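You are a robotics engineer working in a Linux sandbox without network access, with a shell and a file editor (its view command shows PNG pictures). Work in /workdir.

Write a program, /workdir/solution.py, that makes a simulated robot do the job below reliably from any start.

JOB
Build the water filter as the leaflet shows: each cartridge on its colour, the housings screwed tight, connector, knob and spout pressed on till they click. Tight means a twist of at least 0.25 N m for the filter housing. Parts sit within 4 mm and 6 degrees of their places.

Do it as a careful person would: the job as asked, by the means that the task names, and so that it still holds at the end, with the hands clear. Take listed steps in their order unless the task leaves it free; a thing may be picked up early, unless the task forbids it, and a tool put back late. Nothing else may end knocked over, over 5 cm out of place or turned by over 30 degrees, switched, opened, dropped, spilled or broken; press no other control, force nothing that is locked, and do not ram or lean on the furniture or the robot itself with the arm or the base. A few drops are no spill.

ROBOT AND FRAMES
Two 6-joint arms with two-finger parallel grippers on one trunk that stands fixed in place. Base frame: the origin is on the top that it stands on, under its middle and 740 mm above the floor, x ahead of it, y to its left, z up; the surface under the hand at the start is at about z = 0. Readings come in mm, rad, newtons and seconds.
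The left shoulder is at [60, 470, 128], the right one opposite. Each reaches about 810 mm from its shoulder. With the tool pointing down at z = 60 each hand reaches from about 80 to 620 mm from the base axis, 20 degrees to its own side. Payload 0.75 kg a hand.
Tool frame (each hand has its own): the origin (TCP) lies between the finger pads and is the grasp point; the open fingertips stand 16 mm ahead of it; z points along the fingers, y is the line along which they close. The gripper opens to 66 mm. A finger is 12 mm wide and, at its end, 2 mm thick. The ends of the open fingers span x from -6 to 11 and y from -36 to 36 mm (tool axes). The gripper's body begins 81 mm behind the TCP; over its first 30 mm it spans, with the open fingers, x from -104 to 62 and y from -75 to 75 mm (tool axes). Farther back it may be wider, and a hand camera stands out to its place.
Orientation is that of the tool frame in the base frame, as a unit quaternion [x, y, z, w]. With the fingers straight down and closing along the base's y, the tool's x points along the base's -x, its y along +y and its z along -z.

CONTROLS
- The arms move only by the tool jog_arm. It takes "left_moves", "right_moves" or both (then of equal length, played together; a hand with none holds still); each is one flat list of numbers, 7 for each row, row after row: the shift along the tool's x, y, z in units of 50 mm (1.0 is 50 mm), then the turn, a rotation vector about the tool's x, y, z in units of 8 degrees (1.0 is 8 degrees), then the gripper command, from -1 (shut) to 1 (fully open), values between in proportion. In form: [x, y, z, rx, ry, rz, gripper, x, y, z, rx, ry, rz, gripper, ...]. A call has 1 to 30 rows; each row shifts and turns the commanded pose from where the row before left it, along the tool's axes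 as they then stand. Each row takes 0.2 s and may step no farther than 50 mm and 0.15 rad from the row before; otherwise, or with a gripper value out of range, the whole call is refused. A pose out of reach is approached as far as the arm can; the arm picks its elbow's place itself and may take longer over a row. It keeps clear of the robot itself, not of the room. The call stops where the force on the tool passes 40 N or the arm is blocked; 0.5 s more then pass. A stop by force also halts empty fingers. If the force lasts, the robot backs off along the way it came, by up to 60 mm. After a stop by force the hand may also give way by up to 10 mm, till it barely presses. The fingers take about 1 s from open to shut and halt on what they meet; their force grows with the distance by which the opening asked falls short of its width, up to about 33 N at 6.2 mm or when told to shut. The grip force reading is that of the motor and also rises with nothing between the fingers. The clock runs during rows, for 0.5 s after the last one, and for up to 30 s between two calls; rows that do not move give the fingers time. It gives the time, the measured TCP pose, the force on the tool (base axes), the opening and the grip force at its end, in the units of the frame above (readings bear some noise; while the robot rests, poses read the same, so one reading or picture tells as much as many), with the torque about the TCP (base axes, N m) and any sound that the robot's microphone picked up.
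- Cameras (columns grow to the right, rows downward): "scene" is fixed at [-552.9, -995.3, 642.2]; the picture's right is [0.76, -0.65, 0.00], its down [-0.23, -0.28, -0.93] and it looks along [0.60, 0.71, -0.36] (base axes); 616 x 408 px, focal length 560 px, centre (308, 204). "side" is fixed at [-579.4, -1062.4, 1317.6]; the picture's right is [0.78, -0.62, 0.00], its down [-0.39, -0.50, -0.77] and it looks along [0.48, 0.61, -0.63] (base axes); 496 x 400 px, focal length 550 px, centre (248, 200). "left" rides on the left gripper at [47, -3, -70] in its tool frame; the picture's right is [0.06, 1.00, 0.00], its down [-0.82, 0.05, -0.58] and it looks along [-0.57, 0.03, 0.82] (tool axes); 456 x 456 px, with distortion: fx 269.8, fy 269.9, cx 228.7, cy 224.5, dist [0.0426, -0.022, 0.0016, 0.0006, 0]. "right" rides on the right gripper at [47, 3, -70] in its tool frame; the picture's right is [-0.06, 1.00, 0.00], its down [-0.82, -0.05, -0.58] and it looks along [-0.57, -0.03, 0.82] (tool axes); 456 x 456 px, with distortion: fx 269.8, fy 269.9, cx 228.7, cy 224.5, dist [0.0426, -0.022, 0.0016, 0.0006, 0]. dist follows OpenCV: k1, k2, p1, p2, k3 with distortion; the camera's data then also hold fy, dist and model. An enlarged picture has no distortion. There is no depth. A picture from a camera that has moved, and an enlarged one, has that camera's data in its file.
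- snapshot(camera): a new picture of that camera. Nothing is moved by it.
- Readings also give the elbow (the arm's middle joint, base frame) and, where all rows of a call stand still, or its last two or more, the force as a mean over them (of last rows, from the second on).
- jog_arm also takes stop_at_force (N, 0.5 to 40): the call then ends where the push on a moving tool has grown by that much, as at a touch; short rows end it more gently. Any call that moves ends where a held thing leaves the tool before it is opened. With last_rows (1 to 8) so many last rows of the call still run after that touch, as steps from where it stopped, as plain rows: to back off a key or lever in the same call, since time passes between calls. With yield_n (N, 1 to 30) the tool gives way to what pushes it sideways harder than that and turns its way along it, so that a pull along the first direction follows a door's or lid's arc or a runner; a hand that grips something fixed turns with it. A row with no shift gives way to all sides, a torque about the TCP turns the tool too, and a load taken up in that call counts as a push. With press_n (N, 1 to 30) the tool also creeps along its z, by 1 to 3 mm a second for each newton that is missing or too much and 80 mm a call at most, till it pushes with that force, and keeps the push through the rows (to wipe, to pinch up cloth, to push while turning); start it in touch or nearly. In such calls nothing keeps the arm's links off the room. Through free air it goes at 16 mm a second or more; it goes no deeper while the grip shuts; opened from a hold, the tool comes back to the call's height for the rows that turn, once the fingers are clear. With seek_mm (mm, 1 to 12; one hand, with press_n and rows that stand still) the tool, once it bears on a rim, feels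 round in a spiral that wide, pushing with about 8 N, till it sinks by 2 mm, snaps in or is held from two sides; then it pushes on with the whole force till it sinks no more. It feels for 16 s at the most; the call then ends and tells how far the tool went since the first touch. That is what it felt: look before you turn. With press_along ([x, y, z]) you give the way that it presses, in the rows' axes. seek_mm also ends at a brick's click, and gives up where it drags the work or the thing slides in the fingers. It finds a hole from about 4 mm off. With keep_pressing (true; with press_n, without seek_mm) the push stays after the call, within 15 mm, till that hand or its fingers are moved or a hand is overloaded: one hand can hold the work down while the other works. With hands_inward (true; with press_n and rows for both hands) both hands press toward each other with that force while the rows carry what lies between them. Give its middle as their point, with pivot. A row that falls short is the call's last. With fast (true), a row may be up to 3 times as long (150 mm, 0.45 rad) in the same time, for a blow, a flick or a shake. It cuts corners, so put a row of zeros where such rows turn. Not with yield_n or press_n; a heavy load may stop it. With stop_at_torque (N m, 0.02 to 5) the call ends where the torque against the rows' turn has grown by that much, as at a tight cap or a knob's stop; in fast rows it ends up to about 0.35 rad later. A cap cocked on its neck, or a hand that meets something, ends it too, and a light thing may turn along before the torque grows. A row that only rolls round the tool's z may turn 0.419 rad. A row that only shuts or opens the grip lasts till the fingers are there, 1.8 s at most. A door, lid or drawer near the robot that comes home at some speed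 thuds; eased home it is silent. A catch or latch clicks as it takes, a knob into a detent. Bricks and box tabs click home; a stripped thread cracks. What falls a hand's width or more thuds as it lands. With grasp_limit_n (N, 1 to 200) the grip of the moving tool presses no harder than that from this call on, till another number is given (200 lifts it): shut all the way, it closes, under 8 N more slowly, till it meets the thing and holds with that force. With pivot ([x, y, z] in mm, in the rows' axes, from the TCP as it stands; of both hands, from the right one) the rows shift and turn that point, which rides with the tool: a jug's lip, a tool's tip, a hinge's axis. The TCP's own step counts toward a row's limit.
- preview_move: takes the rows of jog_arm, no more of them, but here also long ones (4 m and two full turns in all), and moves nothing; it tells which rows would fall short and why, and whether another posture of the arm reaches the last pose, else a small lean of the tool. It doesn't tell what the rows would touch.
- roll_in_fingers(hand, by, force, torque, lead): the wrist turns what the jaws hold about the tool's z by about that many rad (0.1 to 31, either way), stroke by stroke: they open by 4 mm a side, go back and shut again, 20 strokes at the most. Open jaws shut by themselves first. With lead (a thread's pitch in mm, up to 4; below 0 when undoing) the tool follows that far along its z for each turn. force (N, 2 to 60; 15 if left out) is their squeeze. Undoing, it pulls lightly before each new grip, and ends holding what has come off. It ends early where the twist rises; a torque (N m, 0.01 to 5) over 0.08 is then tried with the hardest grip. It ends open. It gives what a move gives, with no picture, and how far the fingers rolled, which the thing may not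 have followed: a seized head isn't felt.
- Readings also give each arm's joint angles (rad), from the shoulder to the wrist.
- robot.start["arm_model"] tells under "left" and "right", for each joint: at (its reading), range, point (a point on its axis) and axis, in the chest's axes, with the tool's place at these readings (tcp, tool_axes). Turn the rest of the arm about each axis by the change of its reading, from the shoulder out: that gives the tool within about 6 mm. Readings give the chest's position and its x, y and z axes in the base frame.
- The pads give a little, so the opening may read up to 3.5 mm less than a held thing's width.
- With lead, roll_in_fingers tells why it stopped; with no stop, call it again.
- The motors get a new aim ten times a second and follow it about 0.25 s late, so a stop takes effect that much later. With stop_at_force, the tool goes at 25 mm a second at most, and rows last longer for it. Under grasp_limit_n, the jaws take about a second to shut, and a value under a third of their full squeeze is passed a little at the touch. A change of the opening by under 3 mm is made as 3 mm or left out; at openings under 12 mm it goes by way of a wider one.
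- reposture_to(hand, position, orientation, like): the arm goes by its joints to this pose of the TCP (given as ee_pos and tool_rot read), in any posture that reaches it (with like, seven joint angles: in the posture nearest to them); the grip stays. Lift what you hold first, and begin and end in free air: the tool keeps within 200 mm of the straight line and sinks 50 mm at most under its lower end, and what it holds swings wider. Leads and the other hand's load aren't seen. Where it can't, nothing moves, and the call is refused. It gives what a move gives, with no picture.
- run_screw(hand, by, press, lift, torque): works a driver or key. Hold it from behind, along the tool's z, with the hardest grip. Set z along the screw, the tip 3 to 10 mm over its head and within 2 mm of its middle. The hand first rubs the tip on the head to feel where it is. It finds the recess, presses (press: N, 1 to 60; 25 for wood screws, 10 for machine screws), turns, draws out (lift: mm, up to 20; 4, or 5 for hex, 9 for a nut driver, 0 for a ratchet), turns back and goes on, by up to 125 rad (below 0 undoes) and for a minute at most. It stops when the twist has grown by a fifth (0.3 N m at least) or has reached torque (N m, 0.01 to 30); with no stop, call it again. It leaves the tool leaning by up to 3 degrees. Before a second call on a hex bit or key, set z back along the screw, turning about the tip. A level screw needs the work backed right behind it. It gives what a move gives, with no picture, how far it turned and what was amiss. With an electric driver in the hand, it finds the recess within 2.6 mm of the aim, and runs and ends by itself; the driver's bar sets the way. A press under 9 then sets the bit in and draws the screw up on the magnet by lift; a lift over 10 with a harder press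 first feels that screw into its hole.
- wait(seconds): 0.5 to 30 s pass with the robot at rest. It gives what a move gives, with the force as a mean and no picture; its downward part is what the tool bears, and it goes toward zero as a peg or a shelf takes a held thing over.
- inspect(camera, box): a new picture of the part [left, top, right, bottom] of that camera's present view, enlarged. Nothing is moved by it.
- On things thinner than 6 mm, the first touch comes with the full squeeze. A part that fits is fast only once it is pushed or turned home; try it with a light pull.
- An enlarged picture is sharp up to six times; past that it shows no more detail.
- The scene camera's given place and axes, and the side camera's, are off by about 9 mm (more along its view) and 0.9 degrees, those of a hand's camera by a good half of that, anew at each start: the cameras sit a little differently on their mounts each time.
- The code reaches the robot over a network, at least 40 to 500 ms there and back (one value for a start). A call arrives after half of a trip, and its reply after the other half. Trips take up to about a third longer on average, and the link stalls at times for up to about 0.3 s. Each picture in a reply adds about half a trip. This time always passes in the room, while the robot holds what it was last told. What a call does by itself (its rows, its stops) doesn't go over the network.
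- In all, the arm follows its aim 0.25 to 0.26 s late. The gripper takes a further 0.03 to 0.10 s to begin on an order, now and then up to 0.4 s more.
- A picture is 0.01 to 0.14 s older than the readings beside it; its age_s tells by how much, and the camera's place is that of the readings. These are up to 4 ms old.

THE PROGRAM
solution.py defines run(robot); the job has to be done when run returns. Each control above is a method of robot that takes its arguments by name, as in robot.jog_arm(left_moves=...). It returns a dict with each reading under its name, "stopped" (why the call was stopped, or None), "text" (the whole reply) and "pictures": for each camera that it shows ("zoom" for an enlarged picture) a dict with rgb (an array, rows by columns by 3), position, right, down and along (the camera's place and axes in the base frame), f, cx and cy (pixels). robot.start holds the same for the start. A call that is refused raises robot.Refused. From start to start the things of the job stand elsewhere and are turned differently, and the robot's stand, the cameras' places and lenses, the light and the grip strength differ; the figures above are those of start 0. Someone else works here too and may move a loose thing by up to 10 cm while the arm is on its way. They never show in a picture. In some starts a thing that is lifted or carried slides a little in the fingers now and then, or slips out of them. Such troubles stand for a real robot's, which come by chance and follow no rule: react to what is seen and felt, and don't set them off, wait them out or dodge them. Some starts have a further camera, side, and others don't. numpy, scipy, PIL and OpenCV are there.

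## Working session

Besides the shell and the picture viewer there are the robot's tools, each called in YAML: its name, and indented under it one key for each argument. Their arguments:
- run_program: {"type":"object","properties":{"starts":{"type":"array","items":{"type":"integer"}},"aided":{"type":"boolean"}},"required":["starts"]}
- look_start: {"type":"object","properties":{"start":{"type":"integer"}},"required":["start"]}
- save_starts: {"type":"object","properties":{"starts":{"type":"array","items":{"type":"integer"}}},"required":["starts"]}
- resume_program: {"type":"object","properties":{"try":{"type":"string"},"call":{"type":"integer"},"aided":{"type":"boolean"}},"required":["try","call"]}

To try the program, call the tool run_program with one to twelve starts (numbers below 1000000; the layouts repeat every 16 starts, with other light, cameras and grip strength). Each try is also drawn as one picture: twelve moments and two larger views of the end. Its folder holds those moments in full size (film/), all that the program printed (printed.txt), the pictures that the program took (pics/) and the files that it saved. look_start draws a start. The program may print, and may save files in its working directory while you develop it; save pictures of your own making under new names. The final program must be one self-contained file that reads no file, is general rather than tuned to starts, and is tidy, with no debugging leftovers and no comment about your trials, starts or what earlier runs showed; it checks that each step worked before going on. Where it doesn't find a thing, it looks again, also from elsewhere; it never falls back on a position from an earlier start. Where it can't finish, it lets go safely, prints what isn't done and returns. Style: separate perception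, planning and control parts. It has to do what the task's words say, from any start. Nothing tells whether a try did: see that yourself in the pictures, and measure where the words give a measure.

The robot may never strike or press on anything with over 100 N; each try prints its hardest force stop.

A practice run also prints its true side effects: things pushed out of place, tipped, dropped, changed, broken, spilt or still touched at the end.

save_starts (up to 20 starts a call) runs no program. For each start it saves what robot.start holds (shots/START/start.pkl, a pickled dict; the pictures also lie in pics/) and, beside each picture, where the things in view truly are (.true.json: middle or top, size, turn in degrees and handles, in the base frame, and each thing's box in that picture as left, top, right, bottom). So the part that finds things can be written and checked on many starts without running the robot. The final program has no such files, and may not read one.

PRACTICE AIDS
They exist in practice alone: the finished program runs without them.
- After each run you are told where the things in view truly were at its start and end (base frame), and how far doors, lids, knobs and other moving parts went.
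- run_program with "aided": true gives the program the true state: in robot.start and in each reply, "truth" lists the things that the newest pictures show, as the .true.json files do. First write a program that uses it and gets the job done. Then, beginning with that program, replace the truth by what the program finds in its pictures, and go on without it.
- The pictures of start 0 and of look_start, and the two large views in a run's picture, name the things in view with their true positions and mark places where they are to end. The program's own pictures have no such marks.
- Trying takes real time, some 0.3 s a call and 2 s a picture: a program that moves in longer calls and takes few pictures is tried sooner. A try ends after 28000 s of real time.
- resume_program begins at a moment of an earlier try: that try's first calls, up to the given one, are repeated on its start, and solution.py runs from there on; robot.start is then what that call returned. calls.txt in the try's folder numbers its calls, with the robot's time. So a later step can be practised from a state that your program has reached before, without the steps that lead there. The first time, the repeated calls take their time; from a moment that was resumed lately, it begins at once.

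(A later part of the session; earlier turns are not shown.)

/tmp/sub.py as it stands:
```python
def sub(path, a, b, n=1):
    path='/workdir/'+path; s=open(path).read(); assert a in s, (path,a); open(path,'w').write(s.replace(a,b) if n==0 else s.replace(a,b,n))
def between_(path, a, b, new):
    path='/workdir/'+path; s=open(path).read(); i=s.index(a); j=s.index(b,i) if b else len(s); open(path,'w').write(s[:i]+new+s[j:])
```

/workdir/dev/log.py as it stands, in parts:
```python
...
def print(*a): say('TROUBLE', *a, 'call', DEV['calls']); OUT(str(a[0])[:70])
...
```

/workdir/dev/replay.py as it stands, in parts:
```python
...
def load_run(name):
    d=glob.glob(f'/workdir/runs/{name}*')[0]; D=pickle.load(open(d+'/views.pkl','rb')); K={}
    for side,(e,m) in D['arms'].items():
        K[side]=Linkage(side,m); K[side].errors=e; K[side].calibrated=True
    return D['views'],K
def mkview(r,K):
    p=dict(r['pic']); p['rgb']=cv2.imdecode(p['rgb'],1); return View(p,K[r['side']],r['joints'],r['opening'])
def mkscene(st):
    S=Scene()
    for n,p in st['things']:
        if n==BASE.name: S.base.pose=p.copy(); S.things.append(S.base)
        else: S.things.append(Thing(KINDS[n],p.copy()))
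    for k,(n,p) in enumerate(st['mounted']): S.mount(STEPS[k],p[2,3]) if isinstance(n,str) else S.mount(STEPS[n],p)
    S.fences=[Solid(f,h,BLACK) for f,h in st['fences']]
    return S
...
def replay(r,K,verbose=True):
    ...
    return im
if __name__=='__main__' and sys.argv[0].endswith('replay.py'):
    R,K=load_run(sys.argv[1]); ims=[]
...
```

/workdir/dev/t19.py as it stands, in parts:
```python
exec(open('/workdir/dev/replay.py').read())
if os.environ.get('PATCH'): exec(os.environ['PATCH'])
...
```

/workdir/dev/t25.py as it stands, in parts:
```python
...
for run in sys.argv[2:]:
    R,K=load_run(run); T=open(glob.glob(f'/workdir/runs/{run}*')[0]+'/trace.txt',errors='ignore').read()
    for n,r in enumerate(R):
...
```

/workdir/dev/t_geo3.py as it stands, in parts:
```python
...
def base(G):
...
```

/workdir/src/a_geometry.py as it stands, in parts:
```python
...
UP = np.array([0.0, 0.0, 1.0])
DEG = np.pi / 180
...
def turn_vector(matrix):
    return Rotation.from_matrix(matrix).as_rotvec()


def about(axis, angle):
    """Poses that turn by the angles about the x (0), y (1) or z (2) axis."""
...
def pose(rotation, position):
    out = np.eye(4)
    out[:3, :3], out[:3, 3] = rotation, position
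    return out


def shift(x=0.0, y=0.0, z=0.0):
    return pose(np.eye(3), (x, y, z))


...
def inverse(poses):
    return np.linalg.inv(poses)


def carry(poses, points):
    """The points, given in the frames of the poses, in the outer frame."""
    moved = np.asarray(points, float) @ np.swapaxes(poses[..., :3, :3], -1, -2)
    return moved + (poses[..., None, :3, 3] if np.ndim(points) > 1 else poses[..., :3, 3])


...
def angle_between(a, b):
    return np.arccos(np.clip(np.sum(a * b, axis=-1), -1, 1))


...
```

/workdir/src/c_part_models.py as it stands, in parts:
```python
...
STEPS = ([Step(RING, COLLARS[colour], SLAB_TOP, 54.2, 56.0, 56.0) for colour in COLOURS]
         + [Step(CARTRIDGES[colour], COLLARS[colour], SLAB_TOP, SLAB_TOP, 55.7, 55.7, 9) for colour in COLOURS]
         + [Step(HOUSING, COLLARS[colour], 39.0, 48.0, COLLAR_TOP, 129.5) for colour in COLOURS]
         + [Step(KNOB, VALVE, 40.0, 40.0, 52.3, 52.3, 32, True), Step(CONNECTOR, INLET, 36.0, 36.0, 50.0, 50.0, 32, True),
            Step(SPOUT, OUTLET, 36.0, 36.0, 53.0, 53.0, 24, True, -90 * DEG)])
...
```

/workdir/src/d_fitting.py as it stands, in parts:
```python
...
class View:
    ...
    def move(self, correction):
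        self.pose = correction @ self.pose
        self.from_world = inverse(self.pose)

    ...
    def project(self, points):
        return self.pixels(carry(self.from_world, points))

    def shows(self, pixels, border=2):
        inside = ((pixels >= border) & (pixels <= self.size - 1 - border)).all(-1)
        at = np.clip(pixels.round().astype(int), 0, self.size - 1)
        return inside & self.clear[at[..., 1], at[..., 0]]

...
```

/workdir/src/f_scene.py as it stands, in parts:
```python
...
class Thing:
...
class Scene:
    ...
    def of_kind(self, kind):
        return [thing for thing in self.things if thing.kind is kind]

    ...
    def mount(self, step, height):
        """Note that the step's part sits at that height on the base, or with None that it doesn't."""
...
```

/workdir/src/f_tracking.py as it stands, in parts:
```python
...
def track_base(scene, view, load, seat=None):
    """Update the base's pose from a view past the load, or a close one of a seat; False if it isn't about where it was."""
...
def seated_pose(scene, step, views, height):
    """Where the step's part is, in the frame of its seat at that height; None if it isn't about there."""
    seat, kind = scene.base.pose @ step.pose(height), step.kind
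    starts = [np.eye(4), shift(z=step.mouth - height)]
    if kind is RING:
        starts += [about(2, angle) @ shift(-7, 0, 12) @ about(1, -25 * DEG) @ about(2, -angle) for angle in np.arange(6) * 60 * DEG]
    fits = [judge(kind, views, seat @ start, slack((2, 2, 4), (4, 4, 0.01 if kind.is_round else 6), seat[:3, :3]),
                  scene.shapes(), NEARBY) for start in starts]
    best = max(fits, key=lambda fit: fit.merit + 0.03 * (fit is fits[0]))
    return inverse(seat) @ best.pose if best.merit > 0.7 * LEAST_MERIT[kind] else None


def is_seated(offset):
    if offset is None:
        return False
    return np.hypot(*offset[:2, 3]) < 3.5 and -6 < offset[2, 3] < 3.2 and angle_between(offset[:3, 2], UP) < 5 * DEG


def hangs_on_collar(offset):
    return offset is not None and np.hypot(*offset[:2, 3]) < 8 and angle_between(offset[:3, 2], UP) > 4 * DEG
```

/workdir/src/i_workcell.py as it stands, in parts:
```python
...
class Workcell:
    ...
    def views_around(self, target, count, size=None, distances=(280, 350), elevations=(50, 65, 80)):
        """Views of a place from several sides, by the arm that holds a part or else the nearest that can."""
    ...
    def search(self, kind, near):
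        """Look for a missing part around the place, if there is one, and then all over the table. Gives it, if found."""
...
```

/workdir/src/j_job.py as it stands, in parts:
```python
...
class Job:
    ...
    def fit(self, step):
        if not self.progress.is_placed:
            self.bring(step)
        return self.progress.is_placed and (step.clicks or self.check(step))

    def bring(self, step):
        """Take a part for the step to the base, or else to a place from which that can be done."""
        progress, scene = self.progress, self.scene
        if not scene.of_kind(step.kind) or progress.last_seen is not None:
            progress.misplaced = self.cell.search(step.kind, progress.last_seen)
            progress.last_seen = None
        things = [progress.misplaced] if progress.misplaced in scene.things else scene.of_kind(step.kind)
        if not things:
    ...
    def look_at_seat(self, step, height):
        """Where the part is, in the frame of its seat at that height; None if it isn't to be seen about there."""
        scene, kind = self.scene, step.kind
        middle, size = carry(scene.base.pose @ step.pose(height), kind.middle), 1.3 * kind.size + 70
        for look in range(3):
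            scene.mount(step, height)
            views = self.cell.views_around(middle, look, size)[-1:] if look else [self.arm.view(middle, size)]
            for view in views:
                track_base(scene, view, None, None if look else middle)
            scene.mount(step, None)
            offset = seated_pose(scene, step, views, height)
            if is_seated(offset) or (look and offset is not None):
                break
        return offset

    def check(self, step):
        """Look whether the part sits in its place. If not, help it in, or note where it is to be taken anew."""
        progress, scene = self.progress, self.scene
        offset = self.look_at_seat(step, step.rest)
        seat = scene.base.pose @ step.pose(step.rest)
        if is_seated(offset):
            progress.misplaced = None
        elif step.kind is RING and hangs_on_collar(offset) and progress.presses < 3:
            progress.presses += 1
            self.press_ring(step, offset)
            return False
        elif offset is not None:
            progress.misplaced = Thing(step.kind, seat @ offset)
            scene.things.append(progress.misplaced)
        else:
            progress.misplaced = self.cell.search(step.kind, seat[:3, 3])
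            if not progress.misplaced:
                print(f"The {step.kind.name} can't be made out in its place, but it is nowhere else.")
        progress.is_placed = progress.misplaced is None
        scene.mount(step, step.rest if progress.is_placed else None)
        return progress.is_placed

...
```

View /tmp/m.png

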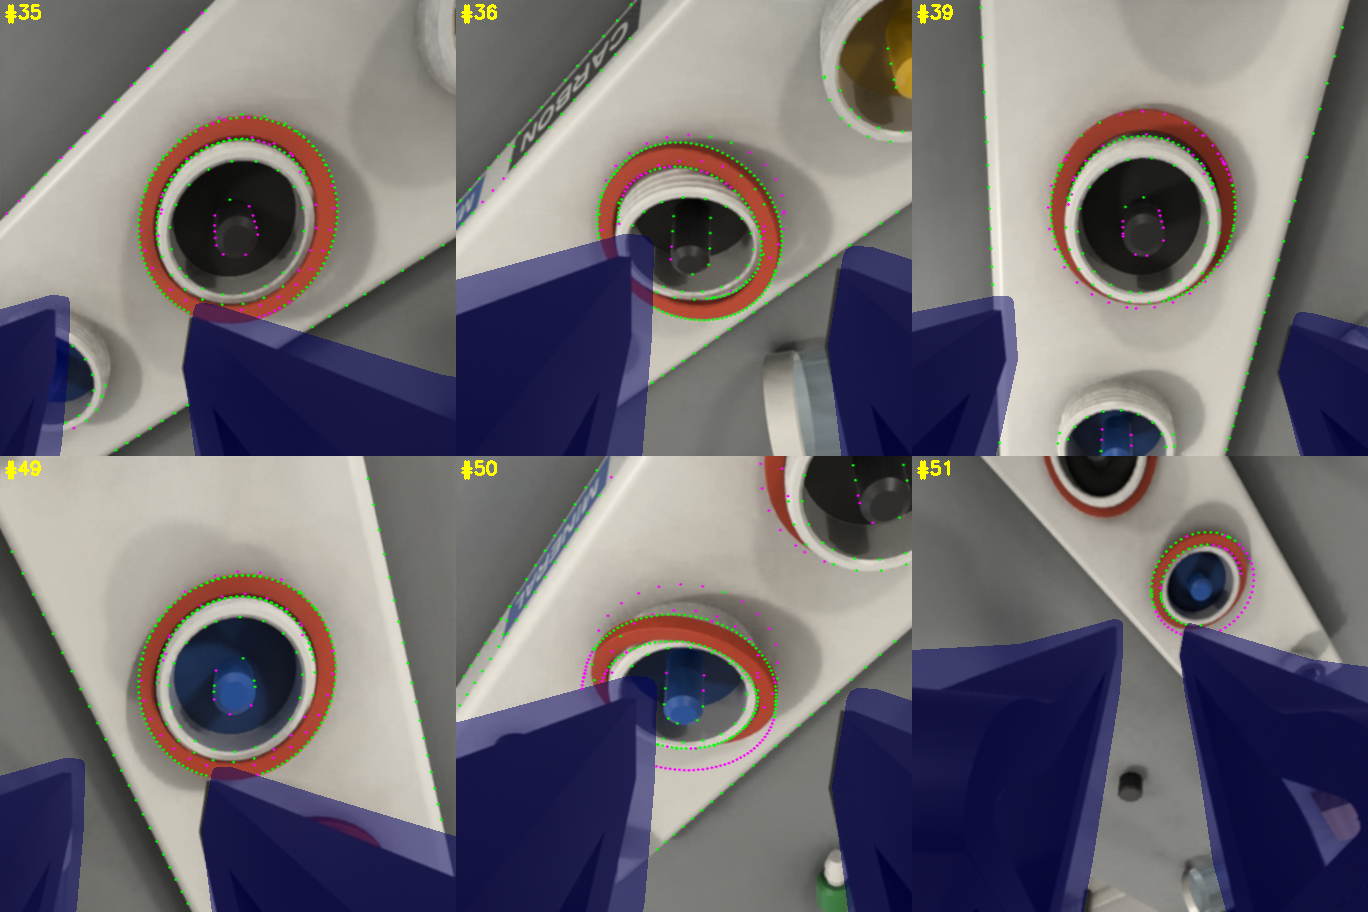

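```bash
cd /workdir; cat > /tmp/e2.py <<'EOF'
exec(open('/tmp/sub.py').read())
sub('src/f_tracking.py', '''        starts += [about(2, angle) @ shift(-7, 0, 12) @ about(1, -25 * DEG) @ about(2, -angle) for angle in np.arange(6) * 60 * DEG]
''', '''        askew = [shift(z=8) @ about(1, -16 * DEG), shift(-7, 0, 12) @ about(1, -25 * DEG)]
        starts += [about(2, angle) @ frame @ about(2, -angle) for frame in askew for angle in np.arange(6) * 60 * DEG]
''')
sub('src/f_tracking.py', '''    return offset is not None and np.hypot(*offset[:2, 3]) < 8 and angle_between(offset[:3, 2], UP) > 4 * DEG
''', '''    return offset is not None and np.hypot(*offset[:2, 3]) < 8
''')
between_('src/j_job.py', '''        for look in range(3):
            scene.mount(step, height)''', '''    def check(self, step):''', '''        views = []
        for look in range(3):
            scene.mount(step, height)
            for view in self.cell.views_around(middle, look, size)[-1:] if look else [self.arm.view(middle, size)]:
                before = scene.base.pose
                track_base(scene, view, None, None if look else middle)
                for earlier in views:
                    earlier.move(scene.base.pose @ inverse(before))
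                views.append(view)
            scene.mount(step, None)
            offset = seated_pose(scene, step, views, height)
            if offset is None:
                views.clear()
            elif look or is_seated(offset):
                break
        return offset

''')
EOF
python3 /tmp/e2.py; grep -a -c "seated #[0-9]* False" runs/0[45]*/trace.txt | grep -v ":0"; cat > dev/a_tmp.py <<'EOF'
exec(open('/workdir/dev/replay.py').read().split("if __name__")[0])
import re
for d in sorted(glob.glob('/workdir/runs/0[45]*_start*')):
    if not os.path.exists(d+'/trace.txt') or not os.path.exists(d+'/views.pkl'): continue
    bad=[(int(m.group(1)),l) for l in open(d+'/trace.txt',errors='ignore') for m in [re.search(r'seated #(\d+) False',l)] if m]
    if not bad: continue
    try: R,K=load_run(os.path.basename(d))
    except Exception as e: continue
    views=[]; last=None
    for n,l in bad:
        r=R[n]; v=mkview(r,K)
        for name,st,a,b in r['uses']:
            if name!='seated': continue
            S=mkscene(st)
            if last is None or last[0]!=n-1: views=[]
            else:
                for e in views: e.move(S.base.pose@inverse(last[1]))
            views.append(v); last=(n,S.base.pose.copy())
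            step=STEPS[a]; t=time.time(); o=seated_pose(S,step,views,b)
            print(os.path.basename(d),n,step.kind.name,len(views),None if o is None else (o[:3,3],turn_vector(o[:3,:3])/DEG),'%.1fs'%(time.time()-t),'| was',l[l.index('False')+6:].strip()[:110])
EOF
cd dev; python3 a_tmp.py
```

```text
runs/044_start36/trace.txt:2
runs/045_start38/trace.txt:2
runs/047_start48/trace.txt:4
runs/047_start51/trace.txt:2
runs/047_start54/trace.txt:4
runs/047_start55/trace.txt:2
runs/047_start56/trace.txt:2
runs/047_start57/trace.txt:6
runs/047_start61/trace.txt:2
runs/047_start63/trace.txt:2
runs/054_start66/trace.txt:4
runs/054_start67/trace.txt:3
runs/054_start76/trace.txt:2
runs/054_start77/trace.txt:2
044_start36 0 sealing ring 1 (array([0.15, 0.  , 7.8 ]), array([14.61, 12.51, -0.49])) 0.3s | was 0.56 vs 0.66 [ 0.5 -0.3  8.4] [18.2 14.4 -0.8] TRUE [229.  36.  46.] y-63 t19 z[32.0, 60.0]
044_start36 1 sealing ring 2 (array([ 0.12, -0.13,  8.48]), array([14.35, 13.11,  0.06])) 0.7s | was 0.83 vs 0.82 [1.2 0.2 6.2] [13.7 12.  -0. ] TRUE [229.  36.  46.] y-63 t19 z[32.0, 60.0]
045_start38 0 sealing ring 1 (array([ 0.71, -0.14,  5.68]), array([-1.76, -8.13, -0.  ])) 0.4s | was 0.86 vs 0.86 [ 0.7 -0.1  5.7] [-1.8 -8.1 -0. ] TRUE [308. -16.  44.] y-109 t14 z[35.0, 54.0]
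045_start38 1 sealing ring 2 (array([ 0.32, -0.04,  7.34]), array([ -4.43, -13.76,  -0.  ])) 0.7s | was 0.79 vs 0.49 [-1.2  0.6  4.4] [ -3.6 -12.5   0. ] TRUE [308. -16.  44.] y-109 t14 z[35.0, 54.0]
047_start48 35 sealing ring 1 (array([ 0.33, -0.41,  5.91]), array([  8.2 , -12.43,   0.03])) 0.3s | was 0.82 vs 0.45 [ 0.3 -0.4  5.9] [  8.2 -12.4   0. ] TRUE [129. 197.  45.] y-66 t15 z[31.0, 58.0]
047_start48 36 sealing ring 2 (array([ 0.25, -0.2 ,  6.92]), array([  8.87, -12.75,   0.  ])) 0.6s | was 0.79 vs 0.57 [ 0.  -1.1  5.2] [  8.1 -12.3   0. ] TRUE [129. 197.  45.] y-66 t15 z[31.0, 58.0]
047_start48 49 sealing ring 1 (array([ 0.54, -0.49,  6.04]), array([-5.52, -6.08,  0.  ])) 0.3s | was 0.85 vs 0.87 [ 0.5 -0.5  6. ] [-5.5 -6.1  0. ] TRUE [204. 237.  44.] y155 t13 z[35.0, 54.0]
047_start48 50 sealing ring 2 (array([ 0.41, -0.52,  6.48]), array([-5.67, -6.4 ,  0.01])) 0.7s | was 0.84 vs 0.84 [ 0.3 -1.1  5.5] [-7.  -7.3  0. ] TRUE [204. 237.  44.] y155 t13 z[35.0, 54.0]
047_start51 35 sealing ring 1 (array([0.22, 0.36, 7.19]), array([ 4.55, -5.55,  0.01])) 0.3s | was 0.85 vs 0.85 [0.2 0.4 7.2] [ 4.6 -5.5  0. ] TRUE [295.  71.  46.] y-61 t19 z[33.0, 59.0]
047_start51 36 sealing ring 2 (array([0.15, 0.29, 8.36]), array([ 10.18, -12.36,   0.76])) 0.7s | was 0.58 vs 0.77 [-0.4 -0.   9.6] [ 12.  -12.5   1.1] TRUE [295.  71.  46.] y-61 t19 z[33.0, 59.0]
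047_start54 40 sealing ring 1 (array([0.08, 0.74, 5.39]), array([6.35, 0.27, 0.01])) 0.4s | was 0.82 vs 0.81 [0.1 0.7 5.4] [6.4 0.3 0. ] TRUE [319. 153.  44.] y144 t12 z[33.0, 55.0]
047_start54 41 sealing ring 2 (array([0.06, 0.67, 6.17]), array([ 8.66,  3.01, -0.01])) 0.7s | was 0.83 vs 0.83 [0.9 1.2 4.7] [9.9 0.3 0. ] TRUE [319. 153.  44.] y144 t12 z[33.0, 55.0]
047_start54 49 sealing ring 1 (array([ 0.39, -0.52,  6.44]), array([-6.03, -7.91, -0.01])) 0.3s | was 0.85 vs 0.86 [ 0.4 -0.5  6.4] [-6.  -7.9 -0. ] TRUE [308. -16.  45.] y14 t17 z[31.0, 59.0]
047_start54 50 sealing ring 2 (array([ 0.05, -0.28,  7.99]), array([ -8.8 , -15.23,   0.01])) 0.7s | was 0.85 vs 0.50 [-1.5  0.5  4.9] [ -8.3 -13.9   0. ] TRUE [308. -16.  45.] y14 t17 z[31.0, 59.0]
047_start55 35 sealing ring 1 (array([ 0.65, -0.1 ,  4.61]), array([-8.28, -6.14, -0.02])) 0.3s | was 0.83 vs 0.69 [ 0.7 -0.1  4.6] [-8.3 -6.1 -0. ] TRUE [277.  93.  44.] y-58 t12 z[35.0, 53.0]
047_start55 36 sealing ring 2 (array([ 0.31, -0.32,  6.71]), array([-10.24,  -6.62,  -0.03])) 0.6s | was 0.84 vs 0.47 [1.6 0.3 5.3] [-9.4 -7.4  0. ] TRUE [277.  93.  44.] y-58 t12 z[35.0, 53.0]
047_start56 35 sealing ring 1 (array([ 0.41, -0.6 ,  8.49]), array([19.61,  4.11,  2.67])) 0.3s | was 0.49 vs 0.47 [ 1.4 -0.1  4.9] [11.  2. -0.] TRUE [273. -16.  47.] y90 t21 z[32.0, 61.0]
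047_start56 36 sealing ring 2 (array([ 0.13, -0.72,  9.74]), array([21.46,  3.36,  1.74])) 0.7s | was 0.75 vs 0.81 [-0.6 -0.6  8.6] [15.6  1.2  0.1] TRUE [273. -16.  47.] y90 t21 z[32.0, 61.0]
047_start57 35 sealing ring 1 (array([0.44, 0.41, 6.31]), array([ 2.38, -8.1 , -0.01])) 0.3s | was 0.84 vs 0.84 [0.4 0.4 6.3] [ 2.4 -8.1 -0. ] TRUE [221.  84.  46.] y111 t17 z[34.0, 58.0]
047_start57 36 sealing ring 2 (array([0.19, 0.26, 8.19]), array([12.58, -6.43, -0.06])) 0.6s | was 0.62 vs 0.79 [-0.   0.   8.9] [13.6 -7.3 -0.1] TRUE [221.  84.  46.] y111 t17 z[34.0, 58.0]
047_start57 44 sealing ring 1 (array([-0.1 ,  0.29,  6.94]), array([11.81, 12.29,  1.62])) 0.3s | was 0.57 vs 0.75 [-0.3  0.3  7.1] [ 13.1 -13.8   1.1] TRUE [264. 157.  45.] y-26 t17 z[31.0, 60.0]
047_start57 45 sealing ring 2 (array([-0.14,  0.21,  7.82]), array([12.7 , 11.31,  0.02])) 0.7s | was 0.47 vs 0.71 [-0.1 -0.1  8.5] [13.3 10.8 -0.6] TRUE [264. 157.  45.] y-26 t17 z[31.0, 60.0]
047_start57 53 sealing ring 1 (array([-1.02,  0.35,  5.38]), array([3.44, 4.77, 0.01])) 0.3s | was 0.85 vs 0.84 [-1.   0.3  5.4] [3.4 4.8 0. ] TRUE [178.  11.  44.] y19 t15 z[34.0, 55.0]
047_start57 54 sealing ring 2 (array([-0.95,  0.34,  6.09]), array([ 7.2 , 15.02, -0.  ])) 0.6s | was 0.74 vs 0.73 [1.  1.4 5.3] [ 9.7 11.   0. ] TRUE [178.  11.  44.] y19 t15 z[34.0, 55.0]
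047_start61 47 sealing ring 1 (array([-0.18,  0.35,  6.79]), array([16.48,  2.17,  0.9 ])) 0.3s | was 0.74 vs 0.73 [-0.   0.4  6.1] [13.8  1.5  0. ] TRUE [276.   0.  45.] y-81 t16 z[33.0, 56.0]
047_start61 48 sealing ring 2 (array([-0.35,  0.28,  7.73]), array([18.22, -0.09,  1.3 ])) 0.7s | was 0.82 vs 0.78 [-1.6  1.   5. ] [13.9  0.3  0. ] TRUE [276.   0.  45.] y-81 t16 z[33.0, 56.0]
047_start63 35 sealing ring 1 (array([ 0.42, -1.24,  8.75]), array([20.3 ,  8.99,  0.34])) 0.3s | was 0.44 vs 0.79 [ 0.6 -1.3  9.3] [20.7  9.1  0.6] TRUE [186.  43.  48.] y-70 t22 z[33.0, 62.0]
047_start63 36 sealing ring 2 (array([ 0.43, -1.32,  9.34]), array([20.57,  7.89, -0.06])) 0.6s | was 0.82 vs 0.82 [-0.5 -1.7  7.6] [19.3  8.5  0.1] TRUE [186.  43.  48.] y-70 t22 z[33.0, 62.0]
054_start66 35 sealing ring 1 (array([0.45, 0.53, 5.92]), array([ 6.03, -5.33,  0.04])) 0.4s | was 0.81 vs 0.80 [0.4 0.5 5.9] [ 5.9 -5.2  0. ] TRUE [305. 154.  46.] y-54 t19 z[30.0, 62.0]
054_start66 36 sealing ring 2 (array([0.32, 0.04, 8.56]), array([19.69,  2.76,  1.03])) 0.6s | was 0.48 vs 0.76 [ 0.  -0.4  9.7] [18.8  1.4 -2.3] TRUE [305. 154.  46.] y-54 t19 z[30.0, 62.0]
054_start66 49 sealing ring 1 (array([-0.58,  0.23,  6.1 ]), array([1.58, 5.43, 0.  ])) 0.3s | was 0.85 vs 0.85 [-0.6  0.3  6.1] [1.7 5.3 0. ] TRUE [305.  69.  45.] y57 t15 z[32.0, 57.0]
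054_start66 50 sealing ring 2 (array([-0.35,  0.22,  7.6 ]), array([-0.1 , 15.4 , -0.01])) 0.6s | was 0.25 vs 0.44 [-1.  -2.2 16.8] [1.9 2.1 0. ] TRUE [305.  69.  45.] y57 t15 z[32.0, 57.0]
054_start67 40 sealing ring 1 (array([0.79, 0.22, 4.22]), array([ 7.43, -8.82,  0.05])) 0.3s | was 0.79 vs 0.66 [0.8 0.3 4.2] [ 7.4 -8.8  0. ] TRUE [295. 155.  44.] y-109 t14 z[31.0, 56.0]
054_start67 41 sealing ring 2 (array([0.34, 0.29, 6.62]), array([10.34, -7.73,  0.03])) 0.6s | was 0.80 vs 0.65 [1.  1.  5.8] [ 8.7 -9.3  0. ] TRUE [295. 155.  44.] y-109 t14 z[31.0, 56.0]
054_start67 49 sealing ring 1 (array([ 1.2 ,  0.67, -4.56]), array([11.4 , -4.35, -0.31])) 0.3s | was 0.00 vs 0.53 [-0.8  1.2  0.9] [-22.1  -9.4   0.6] TRUE [295. -16.  37.] y44 t0 z[34.0, 39.0]
054_start76 57 sealing ring 1 (array([ 0.23, -0.05,  7.43]), array([ 12.16, -13.1 ,   0.73])) 0.3s | was 0.59 vs 0.69 [ 1. -0.  5.] [  3.9 -19.4  -0.9] TRUE [187. 225.  46.] y-12 t17 z[32.0, 59.0]
054_start76 58 sealing ring 2 (array([ 0.08, -0.05,  8.05]), array([ 11.7 , -13.1 ,   0.04])) 0.6s | was 0.77 vs 0.42 [ 0.2 -1.3  5.9] [ 10.2 -12.7   0. ] TRUE [187. 225.  46.] y-12 t17 z[32.0, 59.0]
054_start77 47 sealing ring 1 (array([0.72, 0.38, 5.43]), array([ 2.81, -8.75,  0.05])) 0.3s | was 0.85 vs 0.83 [0.7 0.4 5.5] [ 3.  -8.7  0. ] TRUE [276.   1.  45.] y88 t18 z[31.0, 60.0]
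054_start77 48 sealing ring 2 (array([ 0.08, -0.02,  8.43]), array([18.19, -9.53, -0.19])) 0.6s | was 0.83 vs 0.81 [-1.5  0.9  5.3] [14.4 -8.4 -0. ] TRUE [276.   1.  45.] y88 t18 z[31.0, 60.0]
```

```bash
cd /workdir; grep -a -B4 -A2 "slipped out\|leaves the tool\|left the" runs/0*/trace.txt | cut -c1-190 | head -120
```

```text
runs/039_start42/trace.txt-      365 adv7.0 left44.8 off5.2 tw1.0 push-9(5) lag8.8 lat0 w35.1
runs/039_start42/trace.txt-      366 adv7.1 left39.2 off2.2 tw0.7 push-8(6) lag10.3 lat1 w35.1
runs/039_start42/trace.txt-      367 adv11.7 left27.4 off1.1 tw0.4 push0(6) lag10.2 lat1 w35.1
runs/039_start42/trace.txt-      368 adv21.1 left6.7 off1.6 tw0.1 push-1(5) lag10.6 lat1 w36.5
runs/039_start42/trace.txt:!   STOPPED jog_arm stopped in row 1 (left hand): the held thing left the tool; the commanded pose is now the measured one call 369
runs/039_start42/trace.txt-      369 adv6.7 left4.6 off1.1 tw0.0 push-4(1) lag0.0 lat2 w0.0
runs/039_start42/trace.txt:! TROUBLE mineral cartridge: the left arm stopped: stopped in row 1 (left hand): the held thing left the tool; the commanded pose is now the measured one call 369
runs/039_start42/trace.txt-  > recover 369
runs/039_start42/trace.txt-!  plan mineral cartridge at [ 67. 214.] L slope 75 cost 0.4   
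```

```bash
cd /workdir; for s in 77 64 69; do grep -a -B3 -A6 "TROUBLE" runs/054_start$s/trace.txt | grep -a -v "adv\|view #" | cut -c1-210; echo; done; grep -a -B22 -A3 "enter False" runs/054_start64/trace.txt | cut -c1-200
```

```text
  > approach 605
   track #83 True 0.09/0.54/158 0.09/0.57/197 0.17/0.54/121 0.25/0.53/104 0.13/0.48/190 d[23.7 38.4 -1. ] r[   0.2   -0.6 -115.2] at [  72.3 -336.8   28.4] TRUE [  97. -246.   28.] y175 t90 z[-4.0, 60.0]
! TROUBLE filter housing: it isn't where it was call 607
  > recover 607
!  plan filter housing at [ 112. -138.] R slope 30 cost 2.1 f  
  > pick 608
  > approach 608
   track #84 True 0.73/0.71/156 0.38/0.61/200 0.73/0.71/156 0.38/0.61/200 d[ 0.6  0.  -0.6] r[0.  0.1 0. ] at [ 112.2 -138.2   27.6] TRUE [ 116. -138.   28.] y179 t90 z[0.0, 56.0]
--
  > approach 730
!    track #90 False 0.06/0.25/147 0.03/0.26/133 0.08/0.64/146 0.11/0.61/148 0.08/0.35/82 d[0. 0. 0.] r[0. 0. 0.] at [  72.3 -336.8   28.4] TRUE [  97. -246.   28.] y175 t90 z[-4.0, 60.0]
! TROUBLE filter housing: it has gone from its place call 733
  > recover 733
!  plan filter housing at [  93. -246.] R slope 10 cost 1.3 f  
  > pick 741

  > approach 541
!    track #68 False 0.08/0.15/157 0.08/0.20/199 0.06/0.31/187 0.08/0.24/170 d[0. 0. 0.] r[0. 0. 0.] at [ 307.5 -142.1   26.2] TRUE [ 356. -123.   28.] y-79 t90 z[-11.0, 67.0]
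! TROUBLE filter housing: it has gone from its place call 544
  > recover 544
!  plan filter housing at [ 409. -126.] R slope 30 cost 2.2 f  
  > pick 551

  > approach 649
!    track #73 False 0.03/0.31/136 0.02/0.35/155 0.04/0.61/165 0.02/0.67/189 d[0. 0. 0.] r[0. 0. 0.] at [ 189.3 -315.9   28. ] TRUE [ 247. -386.   28.] y-150 t90 z[-11.0, 66.0]
! TROUBLE filter housing: it has gone from its place call 652
  > recover 652
!  plan filter housing at [ 247. -386.] R slope 30 cost 4.2 f  STAGE [ 305. -110.    0.] up 1
  > pick 660

      246 adv9.3 left39.6 off0.6 tw0.3 push0(3) lag-0.4 lat0 w34.0
      247 adv4.4 left35.4 off0.7 tw0.5 push0(3) lag-0.2 lat1 w34.0
      248 adv2.1 left33.5 off0.5 tw0.4 push1(4) lag-0.0 lat0 w34.0
      249 adv1.5 left32.0 off0.4 tw0.4 push1(3) lag-0.0 lat0 w34.0
   view #49 vs reading [0.13, 0.07, 0.27]
   track_base #49 True 0.69/0.76/142 d[-0.2  0.  -0.1] r[-0.1  0.1  0. ] at [150.9 215.2  28.9] TRUE [147. 214.  29.] y26 t0 z[0.0, 58.0]
   track_load #49 True 0.60/0.00/191 d[0.2 0.3 0. ] r[-0.2  0.1  0. ] at [133.4 207.5 113.4] TRUE [129. 205. 108.] y-140 t1 z[60.0, 156.0]
  > enter 250
      251 adv2.5 left29.4 off0.8 tw0.5 push1(4) lag-0.1 lat1 w34.0
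      252 adv2.5 left26.8 off0.5 tw0.2 push-1(2) lag-0.1 lat0 w34.0
      253 adv1.5 left25.0 off0.6 tw0.2 push-1(2) lag-0.5 lat1 w34.0
      254 adv2.0 left22.5 off0.9 tw0.2 push-0(3) lag-1.0 lat1 w34.0
      255 adv2.0 left20.7 off0.1 tw0.3 push0(3) lag-0.8 lat0 w34.0
      256 adv1.5 left18.6 off0.1 tw0.3 push-0(2) lag-1.4 lat1 w34.0
      257 adv2.5 left16.5 off1.0 tw0.3 push0(3) lag-1.0 lat0 w34.0
      258 adv2.5 left15.0 off0.5 tw0.2 push0(3) lag-0.0 lat0 w34.0
      259 adv2.5 left12.7 off0.9 tw0.3 push-0(2) lag0.3 lat1 w34.0
      260 adv2.3 left9.6 off0.4 tw0.3 push1(4) lag-0.6 lat1 w34.0
      261 adv1.5 left7.9 off0.2 tw0.2 push1(3) lag-0.8 lat0 w34.0
      262 adv2.0 left6.3 off0.4 tw0.2 push-0(3) lag-0.4 lat1 w34.0
      263 adv2.0 left5.4 off0.3 tw0.3 push7(10) lag0.7 lat1 w34.0
      264 adv2.0 left5.3 off0.2 tw0.3 push11(14) lag2.0 lat2 w34.0
!   enter False left 5.3 push 11 call 264
      266 adv7.0 left32.3 off1.4 tw0.6 push-9(5) lag5.4 lat1 w34.0
      267 adv8.6 left26.5 off1.5 tw0.7 push-8(6) lag8.2 lat4 w34.0
      268 adv13.3 left14.9 off1.9 tw0.7 push-0(5) lag9.9 lat1 w34.0
```

```bash
cd /workdir; grep -a "track_base\|STEP\|enter\|seated" runs/054_start64/trace.txt | cut -c1-170 | head -30; grep -a -n "track_base" runs/054_start64/trace.txt | sed -n 1,12p | cut -c1-30
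```

```text
! STEP 0 call 69 t 150 real 395
   track_base #33 True 0.89/0.84/114 0.92/0.84/117 d[ 0.5  0.5 -0.5] r[-0.1 -0.  -0. ] at [151.  207.7  28.5] TRUE [147. 206.  29.] y28 t0 z[0.0, 58.0]
   track_base #34 True 0.69/0.86/115 d[ 0.2  0.  -0.1] r[-0.1 -0.1  0. ] at [151.2 207.8  28.4] TRUE [147. 206.  29.] y28 t0 z[0.0, 58.0]
  > enter 101
!   enter True left -0.3 push -1 call 116
   track_base #35 True 0.70/0.84/119 d[-0.5 -0.7  0.1] r[-0. -0. -0.] at [150.6 207.2  28.5] TRUE [147. 206.  29.] y28 t0 z[0.0, 58.0]
!   seated #35 True 0.73 vs 0.58 [-0.6  0.2 -2.5] [1.6 0.2 0. ] TRUE [128. 197.  37.] y-79 t0 z[34.0, 39.0]
! STEP 1 call 123 t 215 real 492
   track_base #38 True 0.91/0.77/167 0.90/0.77/167 d[-0.2  0.5 -0.8] r[0.  0.2 0.1] at [150.5 207.6  27.7] TRUE [147. 206.  29.] y28 t0 z[0.0, 58.0]
   track_base #39 True 0.90/0.80/109 d[ 0.1 -0.3 -0.3] r[-0.4  0.  -0. ] at [150.6 207.5  27.4] TRUE [147. 206.  29.] y28 t0 z[0.0, 58.0]
  > enter 154
!   enter True left -0.3 push 1 call 163
   track_base #40 True 0.11/0.37/138 0.10/0.42/135 0.14/0.44/141 0.69/0.84/135 0.19/0.49/135 0.08/0.33/138 0.06/0.21/138 d[0.2 7.2 0.1] r[-0.   0.  -2.1] at [150.8 214.7 
!   seated #40 True 0.72 vs 0.42 [-0.6 -0.8 -2. ] [0.6 0.8 0. ] TRUE [ 52. 168.  37.] y138 t0 z[34.0, 39.0]
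! STEP 2 call 170 t 268 real 571
   track_base #43 True 0.94/0.83/137 0.94/0.83/137 d[0.7 0.8 1.8] r[0.3 0.1 0. ] at [151.6 215.3  29.3] TRUE [147. 214.  29.] y26 t0 z[0.0, 58.0]
   track_base #44 True 0.73/0.84/86 d[ 0.1  0.7 -0.5] r[ 0.  -0.1  0. ] at [151.6 216.   28.8] TRUE [147. 214.  29.] y26 t0 z[0.0, 58.0]
  > enter 202
!   enter True left 0.6 push 2 call 211
   track_base #45 True 0.71/0.87/142 d[-0.5 -0.6  0.1] r[-0.1 -0.   0. ] at [151.1 215.4  28.9] TRUE [147. 214.  29.] y26 t0 z[0.0, 58.0]
!   seated #45 True 0.84 vs 0.63 [-0.1 -1.1 -2.3] [-0.3 -1.  -0. ] TRUE [206. 241.  37.] y-112 t0 z[34.0, 39.0]
! STEP 3 call 218 t 314 real 635
   track_base #48 True 0.88/0.76/158 0.87/0.76/158 d[ 0.  -0.2 -0. ] r[ 0.2 -0.  -0.1] at [151.1 215.1  28.9] TRUE [147. 214.  29.] y26 t0 z[0.0, 58.0]
   track_base #49 True 0.69/0.76/142 d[-0.2  0.  -0.1] r[-0.1  0.1  0. ] at [150.9 215.2  28.9] TRUE [147. 214.  29.] y26 t0 z[0.0, 58.0]
  > enter 250
!   enter False left 5.3 push 11 call 264
   track_base #50 True 0.69/0.77/142 d[-0.1 -0.  -0. ] r[-0.1  0.  -0. ] at [150.9 215.2  28.8] TRUE [147. 214.  29.] y26 t0 z[0.0, 58.0]
  > enter 275
!   enter True left -1.2 push 11 call 290
   track_base #51 True 0.73/0.82/225 d[ 0.  -0.1  0.1] r[ 0.1 -0.  -0. ] at [150.9 215.   28.9] TRUE [147. 214.  29.] y26 t0 z[0.0, 58.0]
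63:   track_base #33 True 0.89
72:   track_base #34 True 0.69
98:   track_base #35 True 0.70
129:   track_base #38 True 0.9
139:   track_base #39 True 0.9
159:   track_base #40 True 0.1
191:   track_base #43 True 0.9
201:   track_base #44 True 0.7
221:   track_base #45 True 0.7
253:   track_base #48 True 0.8
263:   track_base #49 True 0.6
291:   track_base #50 True 0.6
```

```bash
cd /workdir; sed -n 126,160p runs/054_start64/trace.txt | cut -c1-200; grep -a -n "plan " runs/054_start64/trace.txt | head -3; cd dev; python3 replay.py 054_start64 38 39 40
```

```text
  > insert 144
  > hover 144
   view #38 vs reading [0.34, 0.31, 0.27]
   track_base #38 True 0.91/0.77/167 0.90/0.77/167 d[-0.2  0.5 -0.8] r[0.  0.2 0.1] at [150.5 207.6  27.7] TRUE [147. 206.  29.] y28 t0 z[0.0, 58.0]
   track_load #38 True 0.96/0.00/83 d[-0.5  0.2 -0.3] r[-0.5  0.9  0.2] at [ 57.7 165.8 124.2] TRUE [ 54. 162. 126.] y139 t3 z[122.0, 130.0]
      147 adv14.0 left57.0 off1.6 tw4.4 push-14(0) lag-5.4 lat8 w4.6
      148 adv14.0 left42.7 off0.3 tw1.3 push0(0) lag-5.7 lat1 w4.6
      149 adv13.7 left31.7 off0.6 tw0.5 push1(1) lag-3.0 lat2 w4.6
      150 adv7.6 left26.0 off0.8 tw0.9 push2(2) lag-1.0 lat4 w4.6
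      151 adv4.5 left22.1 off0.1 tw0.5 push2(3) lag-0.4 lat3 w4.6
      152 adv2.4 left19.4 off0.3 tw0.4 push1(3) lag-0.8 lat0 w4.6
      153 adv1.5 left18.3 off0.4 tw0.4 push1(4) lag-0.3 lat1 w4.6
   view #39 vs reading [0.18, 0.06, 0.01]
   track_base #39 True 0.90/0.80/109 d[ 0.1 -0.3 -0.3] r[-0.4  0.  -0. ] at [150.6 207.5  27.4] TRUE [147. 206.  29.] y28 t0 z[0.0, 58.0]
   track_load #39 True 0.96/0.00/95 d[ 0. -0.  0.] r[-0.1  0.7  0. ] at [ 56.6 159.3  70.1] TRUE [ 53. 157.  72.] y139 t8 z[65.0, 79.0]
  > enter 154
      155 adv2.5 left15.6 off0.4 tw0.7 push0(3) lag-0.4 lat1 w4.6
      156 adv2.5 left12.4 off0.2 tw0.3 push-1(2) lag-1.2 lat1 w4.6
      157 adv2.5 left11.0 off0.8 tw0.3 push-1(3) lag-0.1 lat0 w4.6
      158 adv2.2 left8.7 off0.5 tw0.3 push-1(3) lag-0.2 lat1 w4.6
      159 adv1.5 left6.8 off0.3 tw0.4 push-0(2) lag-0.5 lat1 w4.6
      160 adv2.0 left4.8 off0.4 tw0.4 push0(3) lag-0.5 lat1 w4.6
      161 adv2.0 left2.2 off0.5 tw0.3 push0(3) lag-1.1 lat1 w4.6
      162 adv1.5 left0.8 off0.4 tw0.4 push1(4) lag-1.0 lat1 w4.6
      163 adv1.5 left-0.3 off0.2 tw0.4 push1(5) lag-0.6 lat1 w4.6
!   enter True left -0.3 push 1 call 163
  > let_go 163
      165 adv8.0 left84.0 off3.8 tw1.0 push-8(6) lag6.9 lat6 w22.4
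      166 adv8.8 left78.0 off8.4 tw1.9 push-10(4) lag9.7 lat2 w23.5
      167 adv13.6 left64.1 off3.0 tw0.5 push-0(4) lag9.3 lat1 w23.5
      168 adv24.7 left40.9 off1.7 tw0.5 push-0(4) lag10.9 lat1 w23.5
      169 adv40.9 left0.8 off2.7 tw0.2 push-1(3) lag11.7 lat0 w23.5
   view #40 vs reading [0.22, 0.42, -0.55]
   track_base #40 True 0.11/0.37/138 0.10/0.42/135 0.14/0.44/141 0.69/0.84/135 0.19/0.49/135 0.08/0.33/138 0.06/0.21/138 d[0.2 7.2 0.1] r[-0.   0.  -2.1] at [150.8 214.7  27.5] TRUE [147. 214.  29.] y
!   seated #40 True 0.72 vs 0.42 [-0.6 -0.8 -2. ] [0.6 0.8 0. ] TRUE [ 52. 168.  37.] y138 t0 z[34.0, 39.0]
34:!  plan sealing ring at [457. 393.] L slope 90 cost 6.4   
101:!  plan sealing ring at [277. 399.] L slope 90 cost 6.4   
162:!  plan sealing ring at [367. 396.] L slope 90 cost 6.5   
[('track_base', True), ('track_load', True)]
[('track_base', True), ('track_load', True)]
[('track_base', True), ('seated', np.True_)]
```

View /tmp/m.png

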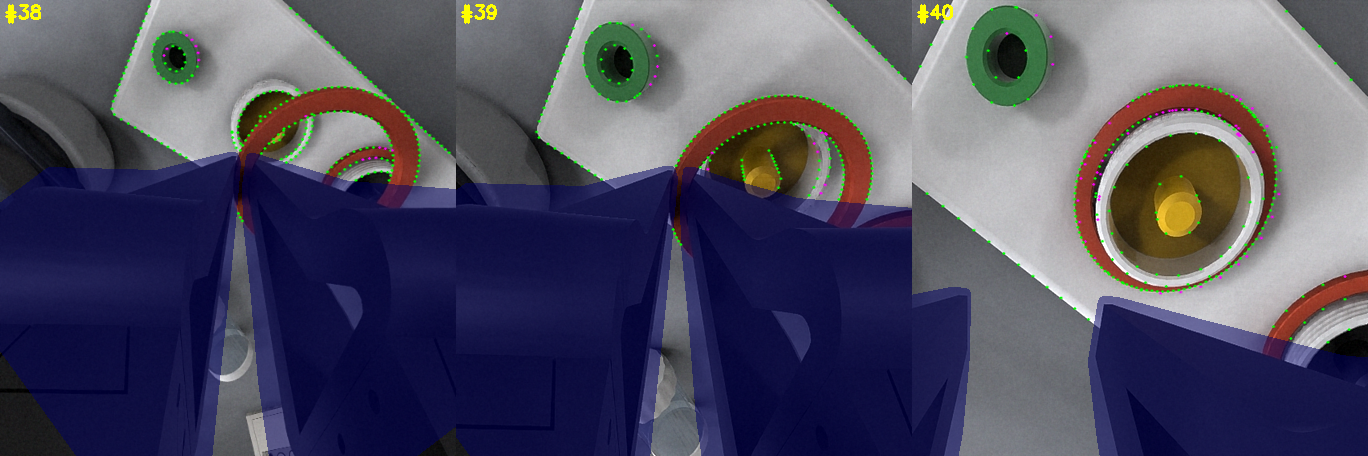

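```bash
cd /workdir; cat > /tmp/e3.py <<'EOF'
exec(open('/tmp/sub.py').read())
sub('src/j_job.py', '''        if not self.progress.is_placed:
            self.bring(step)
        return self.progress.is_placed and (step.clicks or self.check(step))

    def bring(self, step):
        """Take a part for the step to the base, or else to a place from which that can be done."""
        progress, scene = self.progress, self.scene
        if not scene.of_kind(step.kind) or progress.last_seen is not None:
            progress.misplaced = self.cell.search(step.kind, progress.last_seen)
            progress.last_seen = None
        things''', '''        progress = self.progress
        if not progress.is_placed and (progress.last_seen is not None or not self.scene.of_kind(step.kind)):
            self.find_again(step)
        if not progress.is_placed:
            self.bring(step)
        return progress.is_placed and (step.clicks or self.check(step))

    def find_again(self, step):
        """Look for a part that has got lost: on the table, and else at its seat."""
        progress, scene = self.progress, self.scene
        progress.misplaced, progress.last_seen = self.cell.search(step.kind, progress.last_seen), None
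        offset = None if progress.misplaced else self.look_at_seat(step, step.rest)
        if offset is not None and step.clicks:
            self.note_misplaced(step, offset)
        elif offset is not None:
            progress.is_placed = True

    def note_misplaced(self, step, offset):
        self.progress.misplaced = Thing(step.kind, self.scene.base.pose @ step.pose(step.rest) @ offset)
        self.scene.things.append(self.progress.misplaced)

    def bring(self, step):
        """Take a part for the step to the base, or else to a place from which that can be done."""
        progress, scene = self.progress, self.scene
        things''')
sub('src/j_job.py', '''        offset = self.look_at_seat(step, step.rest)
        seat = scene.base.pose @ step.pose(step.rest)
        if is_seated(offset):''', '''        offset = self.look_at_seat(step, step.rest)
        if is_seated(offset):''')
sub('src/j_job.py', '''            progress.misplaced = Thing(step.kind, seat @ offset)
            scene.things.append(progress.misplaced)
        else:
            progress.misplaced = self.cell.search(step.kind, seat[:3, 3])''', '''            self.note_misplaced(step, offset)
        else:
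            progress.misplaced = self.cell.search(step.kind, carry(scene.base.pose, (*step.at, 0)))''')
EOF
python3 /tmp/e3.py; cat > dev/a_tmp.py <<'EOF'
exec(open('/workdir/dev/replay.py').read().split("if __name__")[0])
# merit of parts at seats that are still empty
out={}
for d in sorted(glob.glob('/workdir/runs/054_start*'))[:6]:
    R,K=load_run(os.path.basename(d))
    for n,r in enumerate(R):
        for name,st,a,b in r.get('uses',[]):
            if name!='seated': continue
            S=mkscene(st); v=mkview(r,K); S.mount(STEPS[a],STEPS[a].rest)
            for k in range(a+1,12):
                step=STEPS[k]
                seat=S.base.pose@step.pose(step.rest)
                if not v.shows(v.project(carry(seat,step.kind.middle)),30): continue
                if k in (6,7,8) and a<k-3: continue
                if k in (3,4,5) and a<k-3: continue
                o=seated_pose(S,step,[v],step.rest)
                out.setdefault(step.kind.name,[]).append(o is not None)
                if o is not None: print(d[-8:],n,step.kind.name,o[:3,3],is_seated(o))
print({k:(sum(v),len(v)) for k,v in out.items()})
EOF
cd dev; python3 a_tmp.py
```

```text
_start64 40 hose connector [2.23 2.49 1.19] True
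_start64 56 filter housing [ 2.43 -1.39  1.56] True
_start64 66 filter housing [ 2.14 -0.24  1.24] True
_start65 60 filter housing [-1.19 -0.16  1.54] True
_start65 65 filter housing [ 1.14 -0.6   1.52] True
_start67 35 sealing ring [-0.34 -1.83 17.8 ] False
_start67 44 hose connector [ 1.61  1.72 -0.38] True
_start67 60 filter housing [1.17 0.72 1.53] True
_start67 70 filter housing [-0.6   1.17 -1.  ] True
_start67 79 hose connector [ 0.03  2.26 -3.22] True
_start68 35 sealing ring [-1.2  -1.96 16.25] False
_start68 55 hose connector [ 1.22 -1.11 -2.2 ] True
_start68 65 filter housing [ 0.05  0.16 -0.14] True
_start68 74 hose connector [ 1.1  -0.9  -0.65] True
_start69 60 filter housing [-1.81  1.44  1.81] True
_start69 60 filter housing [-0.3  -0.33  2.09] True
_start69 65 filter housing [ 1.25 -0.17 -0.59] True
{'carbon cartridge': (0, 8), 'sediment cartridge': (0, 9), 'hose connector': (5, 12), 'mineral cartridge': (0, 13), 'filter housing': (10, 32), 'flow knob': (0, 11), 'sealing ring': (2, 2), 'filter spout': (0, 3)}
```

```bash
cd /workdir; cat > dev/a_tmp.py <<'EOF'
exec(open('/workdir/dev/replay.py').read().split("if __name__")[0])
FITS=[]
_j=judge
def judge(*a,**k):
    f=_j(*a,**k); FITS.append(f); return f
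out={}
for d in sorted(glob.glob('/workdir/runs/054_start*'))+sorted(glob.glob('/workdir/runs/047_start*'))[:6]:
    R,K=load_run(os.path.basename(d))
    for n,r in enumerate(R):
        for name,st,a,b in r.get('uses',[]):
            if name!='seated': continue
            S=mkscene(st); v=mkview(r,K)
            FITS.clear(); seated_pose(S,STEPS[a],[v],b); f=max(FITS,key=lambda f:f.merit)
            out.setdefault((STEPS[a].kind.name.split()[-1],'there'),[]).append((f.score,f.likeness,f.count))
            S.mount(STEPS[a],STEPS[a].rest)
            for k in range(a+1,12):
                step=STEPS[k]
                seat=S.base.pose@step.pose(step.rest)
                if not v.shows(v.project(carry(seat,step.kind.middle)),30): continue
                if k in (3,4,5,6,7,8) and a<k-3: continue
                FITS.clear(); o=seated_pose(S,step,[v],step.rest); f=max(FITS,key=lambda f:f.merit)
                out.setdefault((step.kind.name.split()[-1],'empty'),[]).append((f.score,f.likeness,f.count))
for k,v in sorted(out.items()):
    v=np.array(v); m=v[:,0]*v[:,1]; o=np.argsort(m); o=o[:8] if k[1]=='there' else o[::-1][:8]
    print(k,len(v),' '.join('%.2f*%.2f/%d'%tuple(x) for x in v[o]))
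EOF
cd dev; python3 a_tmp.py
```

```text
('cartridge', 'empty') 93 0.39*0.61/204 0.38*0.63/58 0.42*0.56/53 0.37*0.60/158 0.34*0.66/193 0.30*0.73/214 0.32*0.68/208 0.29*0.73/207
('cartridge', 'there') 51 0.66*0.77/92 0.70*0.77/120 0.69*0.80/95 0.73*0.77/103 0.72*0.79/94 0.77*0.75/102 0.75*0.77/99 0.73*0.79/95
('connector', 'empty') 37 0.41*0.52/57 0.36*0.51/74 0.35*0.52/53 0.32*0.57/63 0.34*0.49/55 0.46*0.37/70 0.33*0.48/52 0.24*0.67/43
('housing', 'empty') 108 0.30*0.64/32 0.35*0.54/122 0.33*0.56/99 0.28*0.60/97 0.30*0.56/126 0.28*0.59/94 0.29*0.56/90 0.30*0.54/96
('housing', 'there') 51 0.51*0.48/177 0.61*0.51/205 0.57*0.59/103 0.65*0.53/206 0.63*0.56/204 0.50*0.71/110 0.69*0.53/97 0.73*0.51/214
('knob', 'empty') 40 0.31*0.41/29 0.28*0.43/34 0.38*0.31/23 0.28*0.38/38 0.20*0.52/36 0.19*0.40/38 0.15*0.49/24 0.13*0.54/19
('ring', 'empty') 9 0.45*0.58/59 0.43*0.56/79 0.39*0.51/76 0.34*0.55/67 0.35*0.52/56 0.25*0.58/51 0.23*0.54/59 0.23*0.53/68
('ring', 'there') 74 0.90*0.80/81 0.93*0.81/163 0.95*0.80/110 0.93*0.82/84 0.91*0.83/92 0.92*0.84/97 1.00*0.77/140 0.93*0.83/133
('spout', 'empty') 12 0.22*0.21/117 0.18*0.21/113 0.20*0.16/99 0.09*0.31/45 0.13*0.13/93 0.12*0.15/103 0.26*0.06/97 0.12*0.10/176
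```

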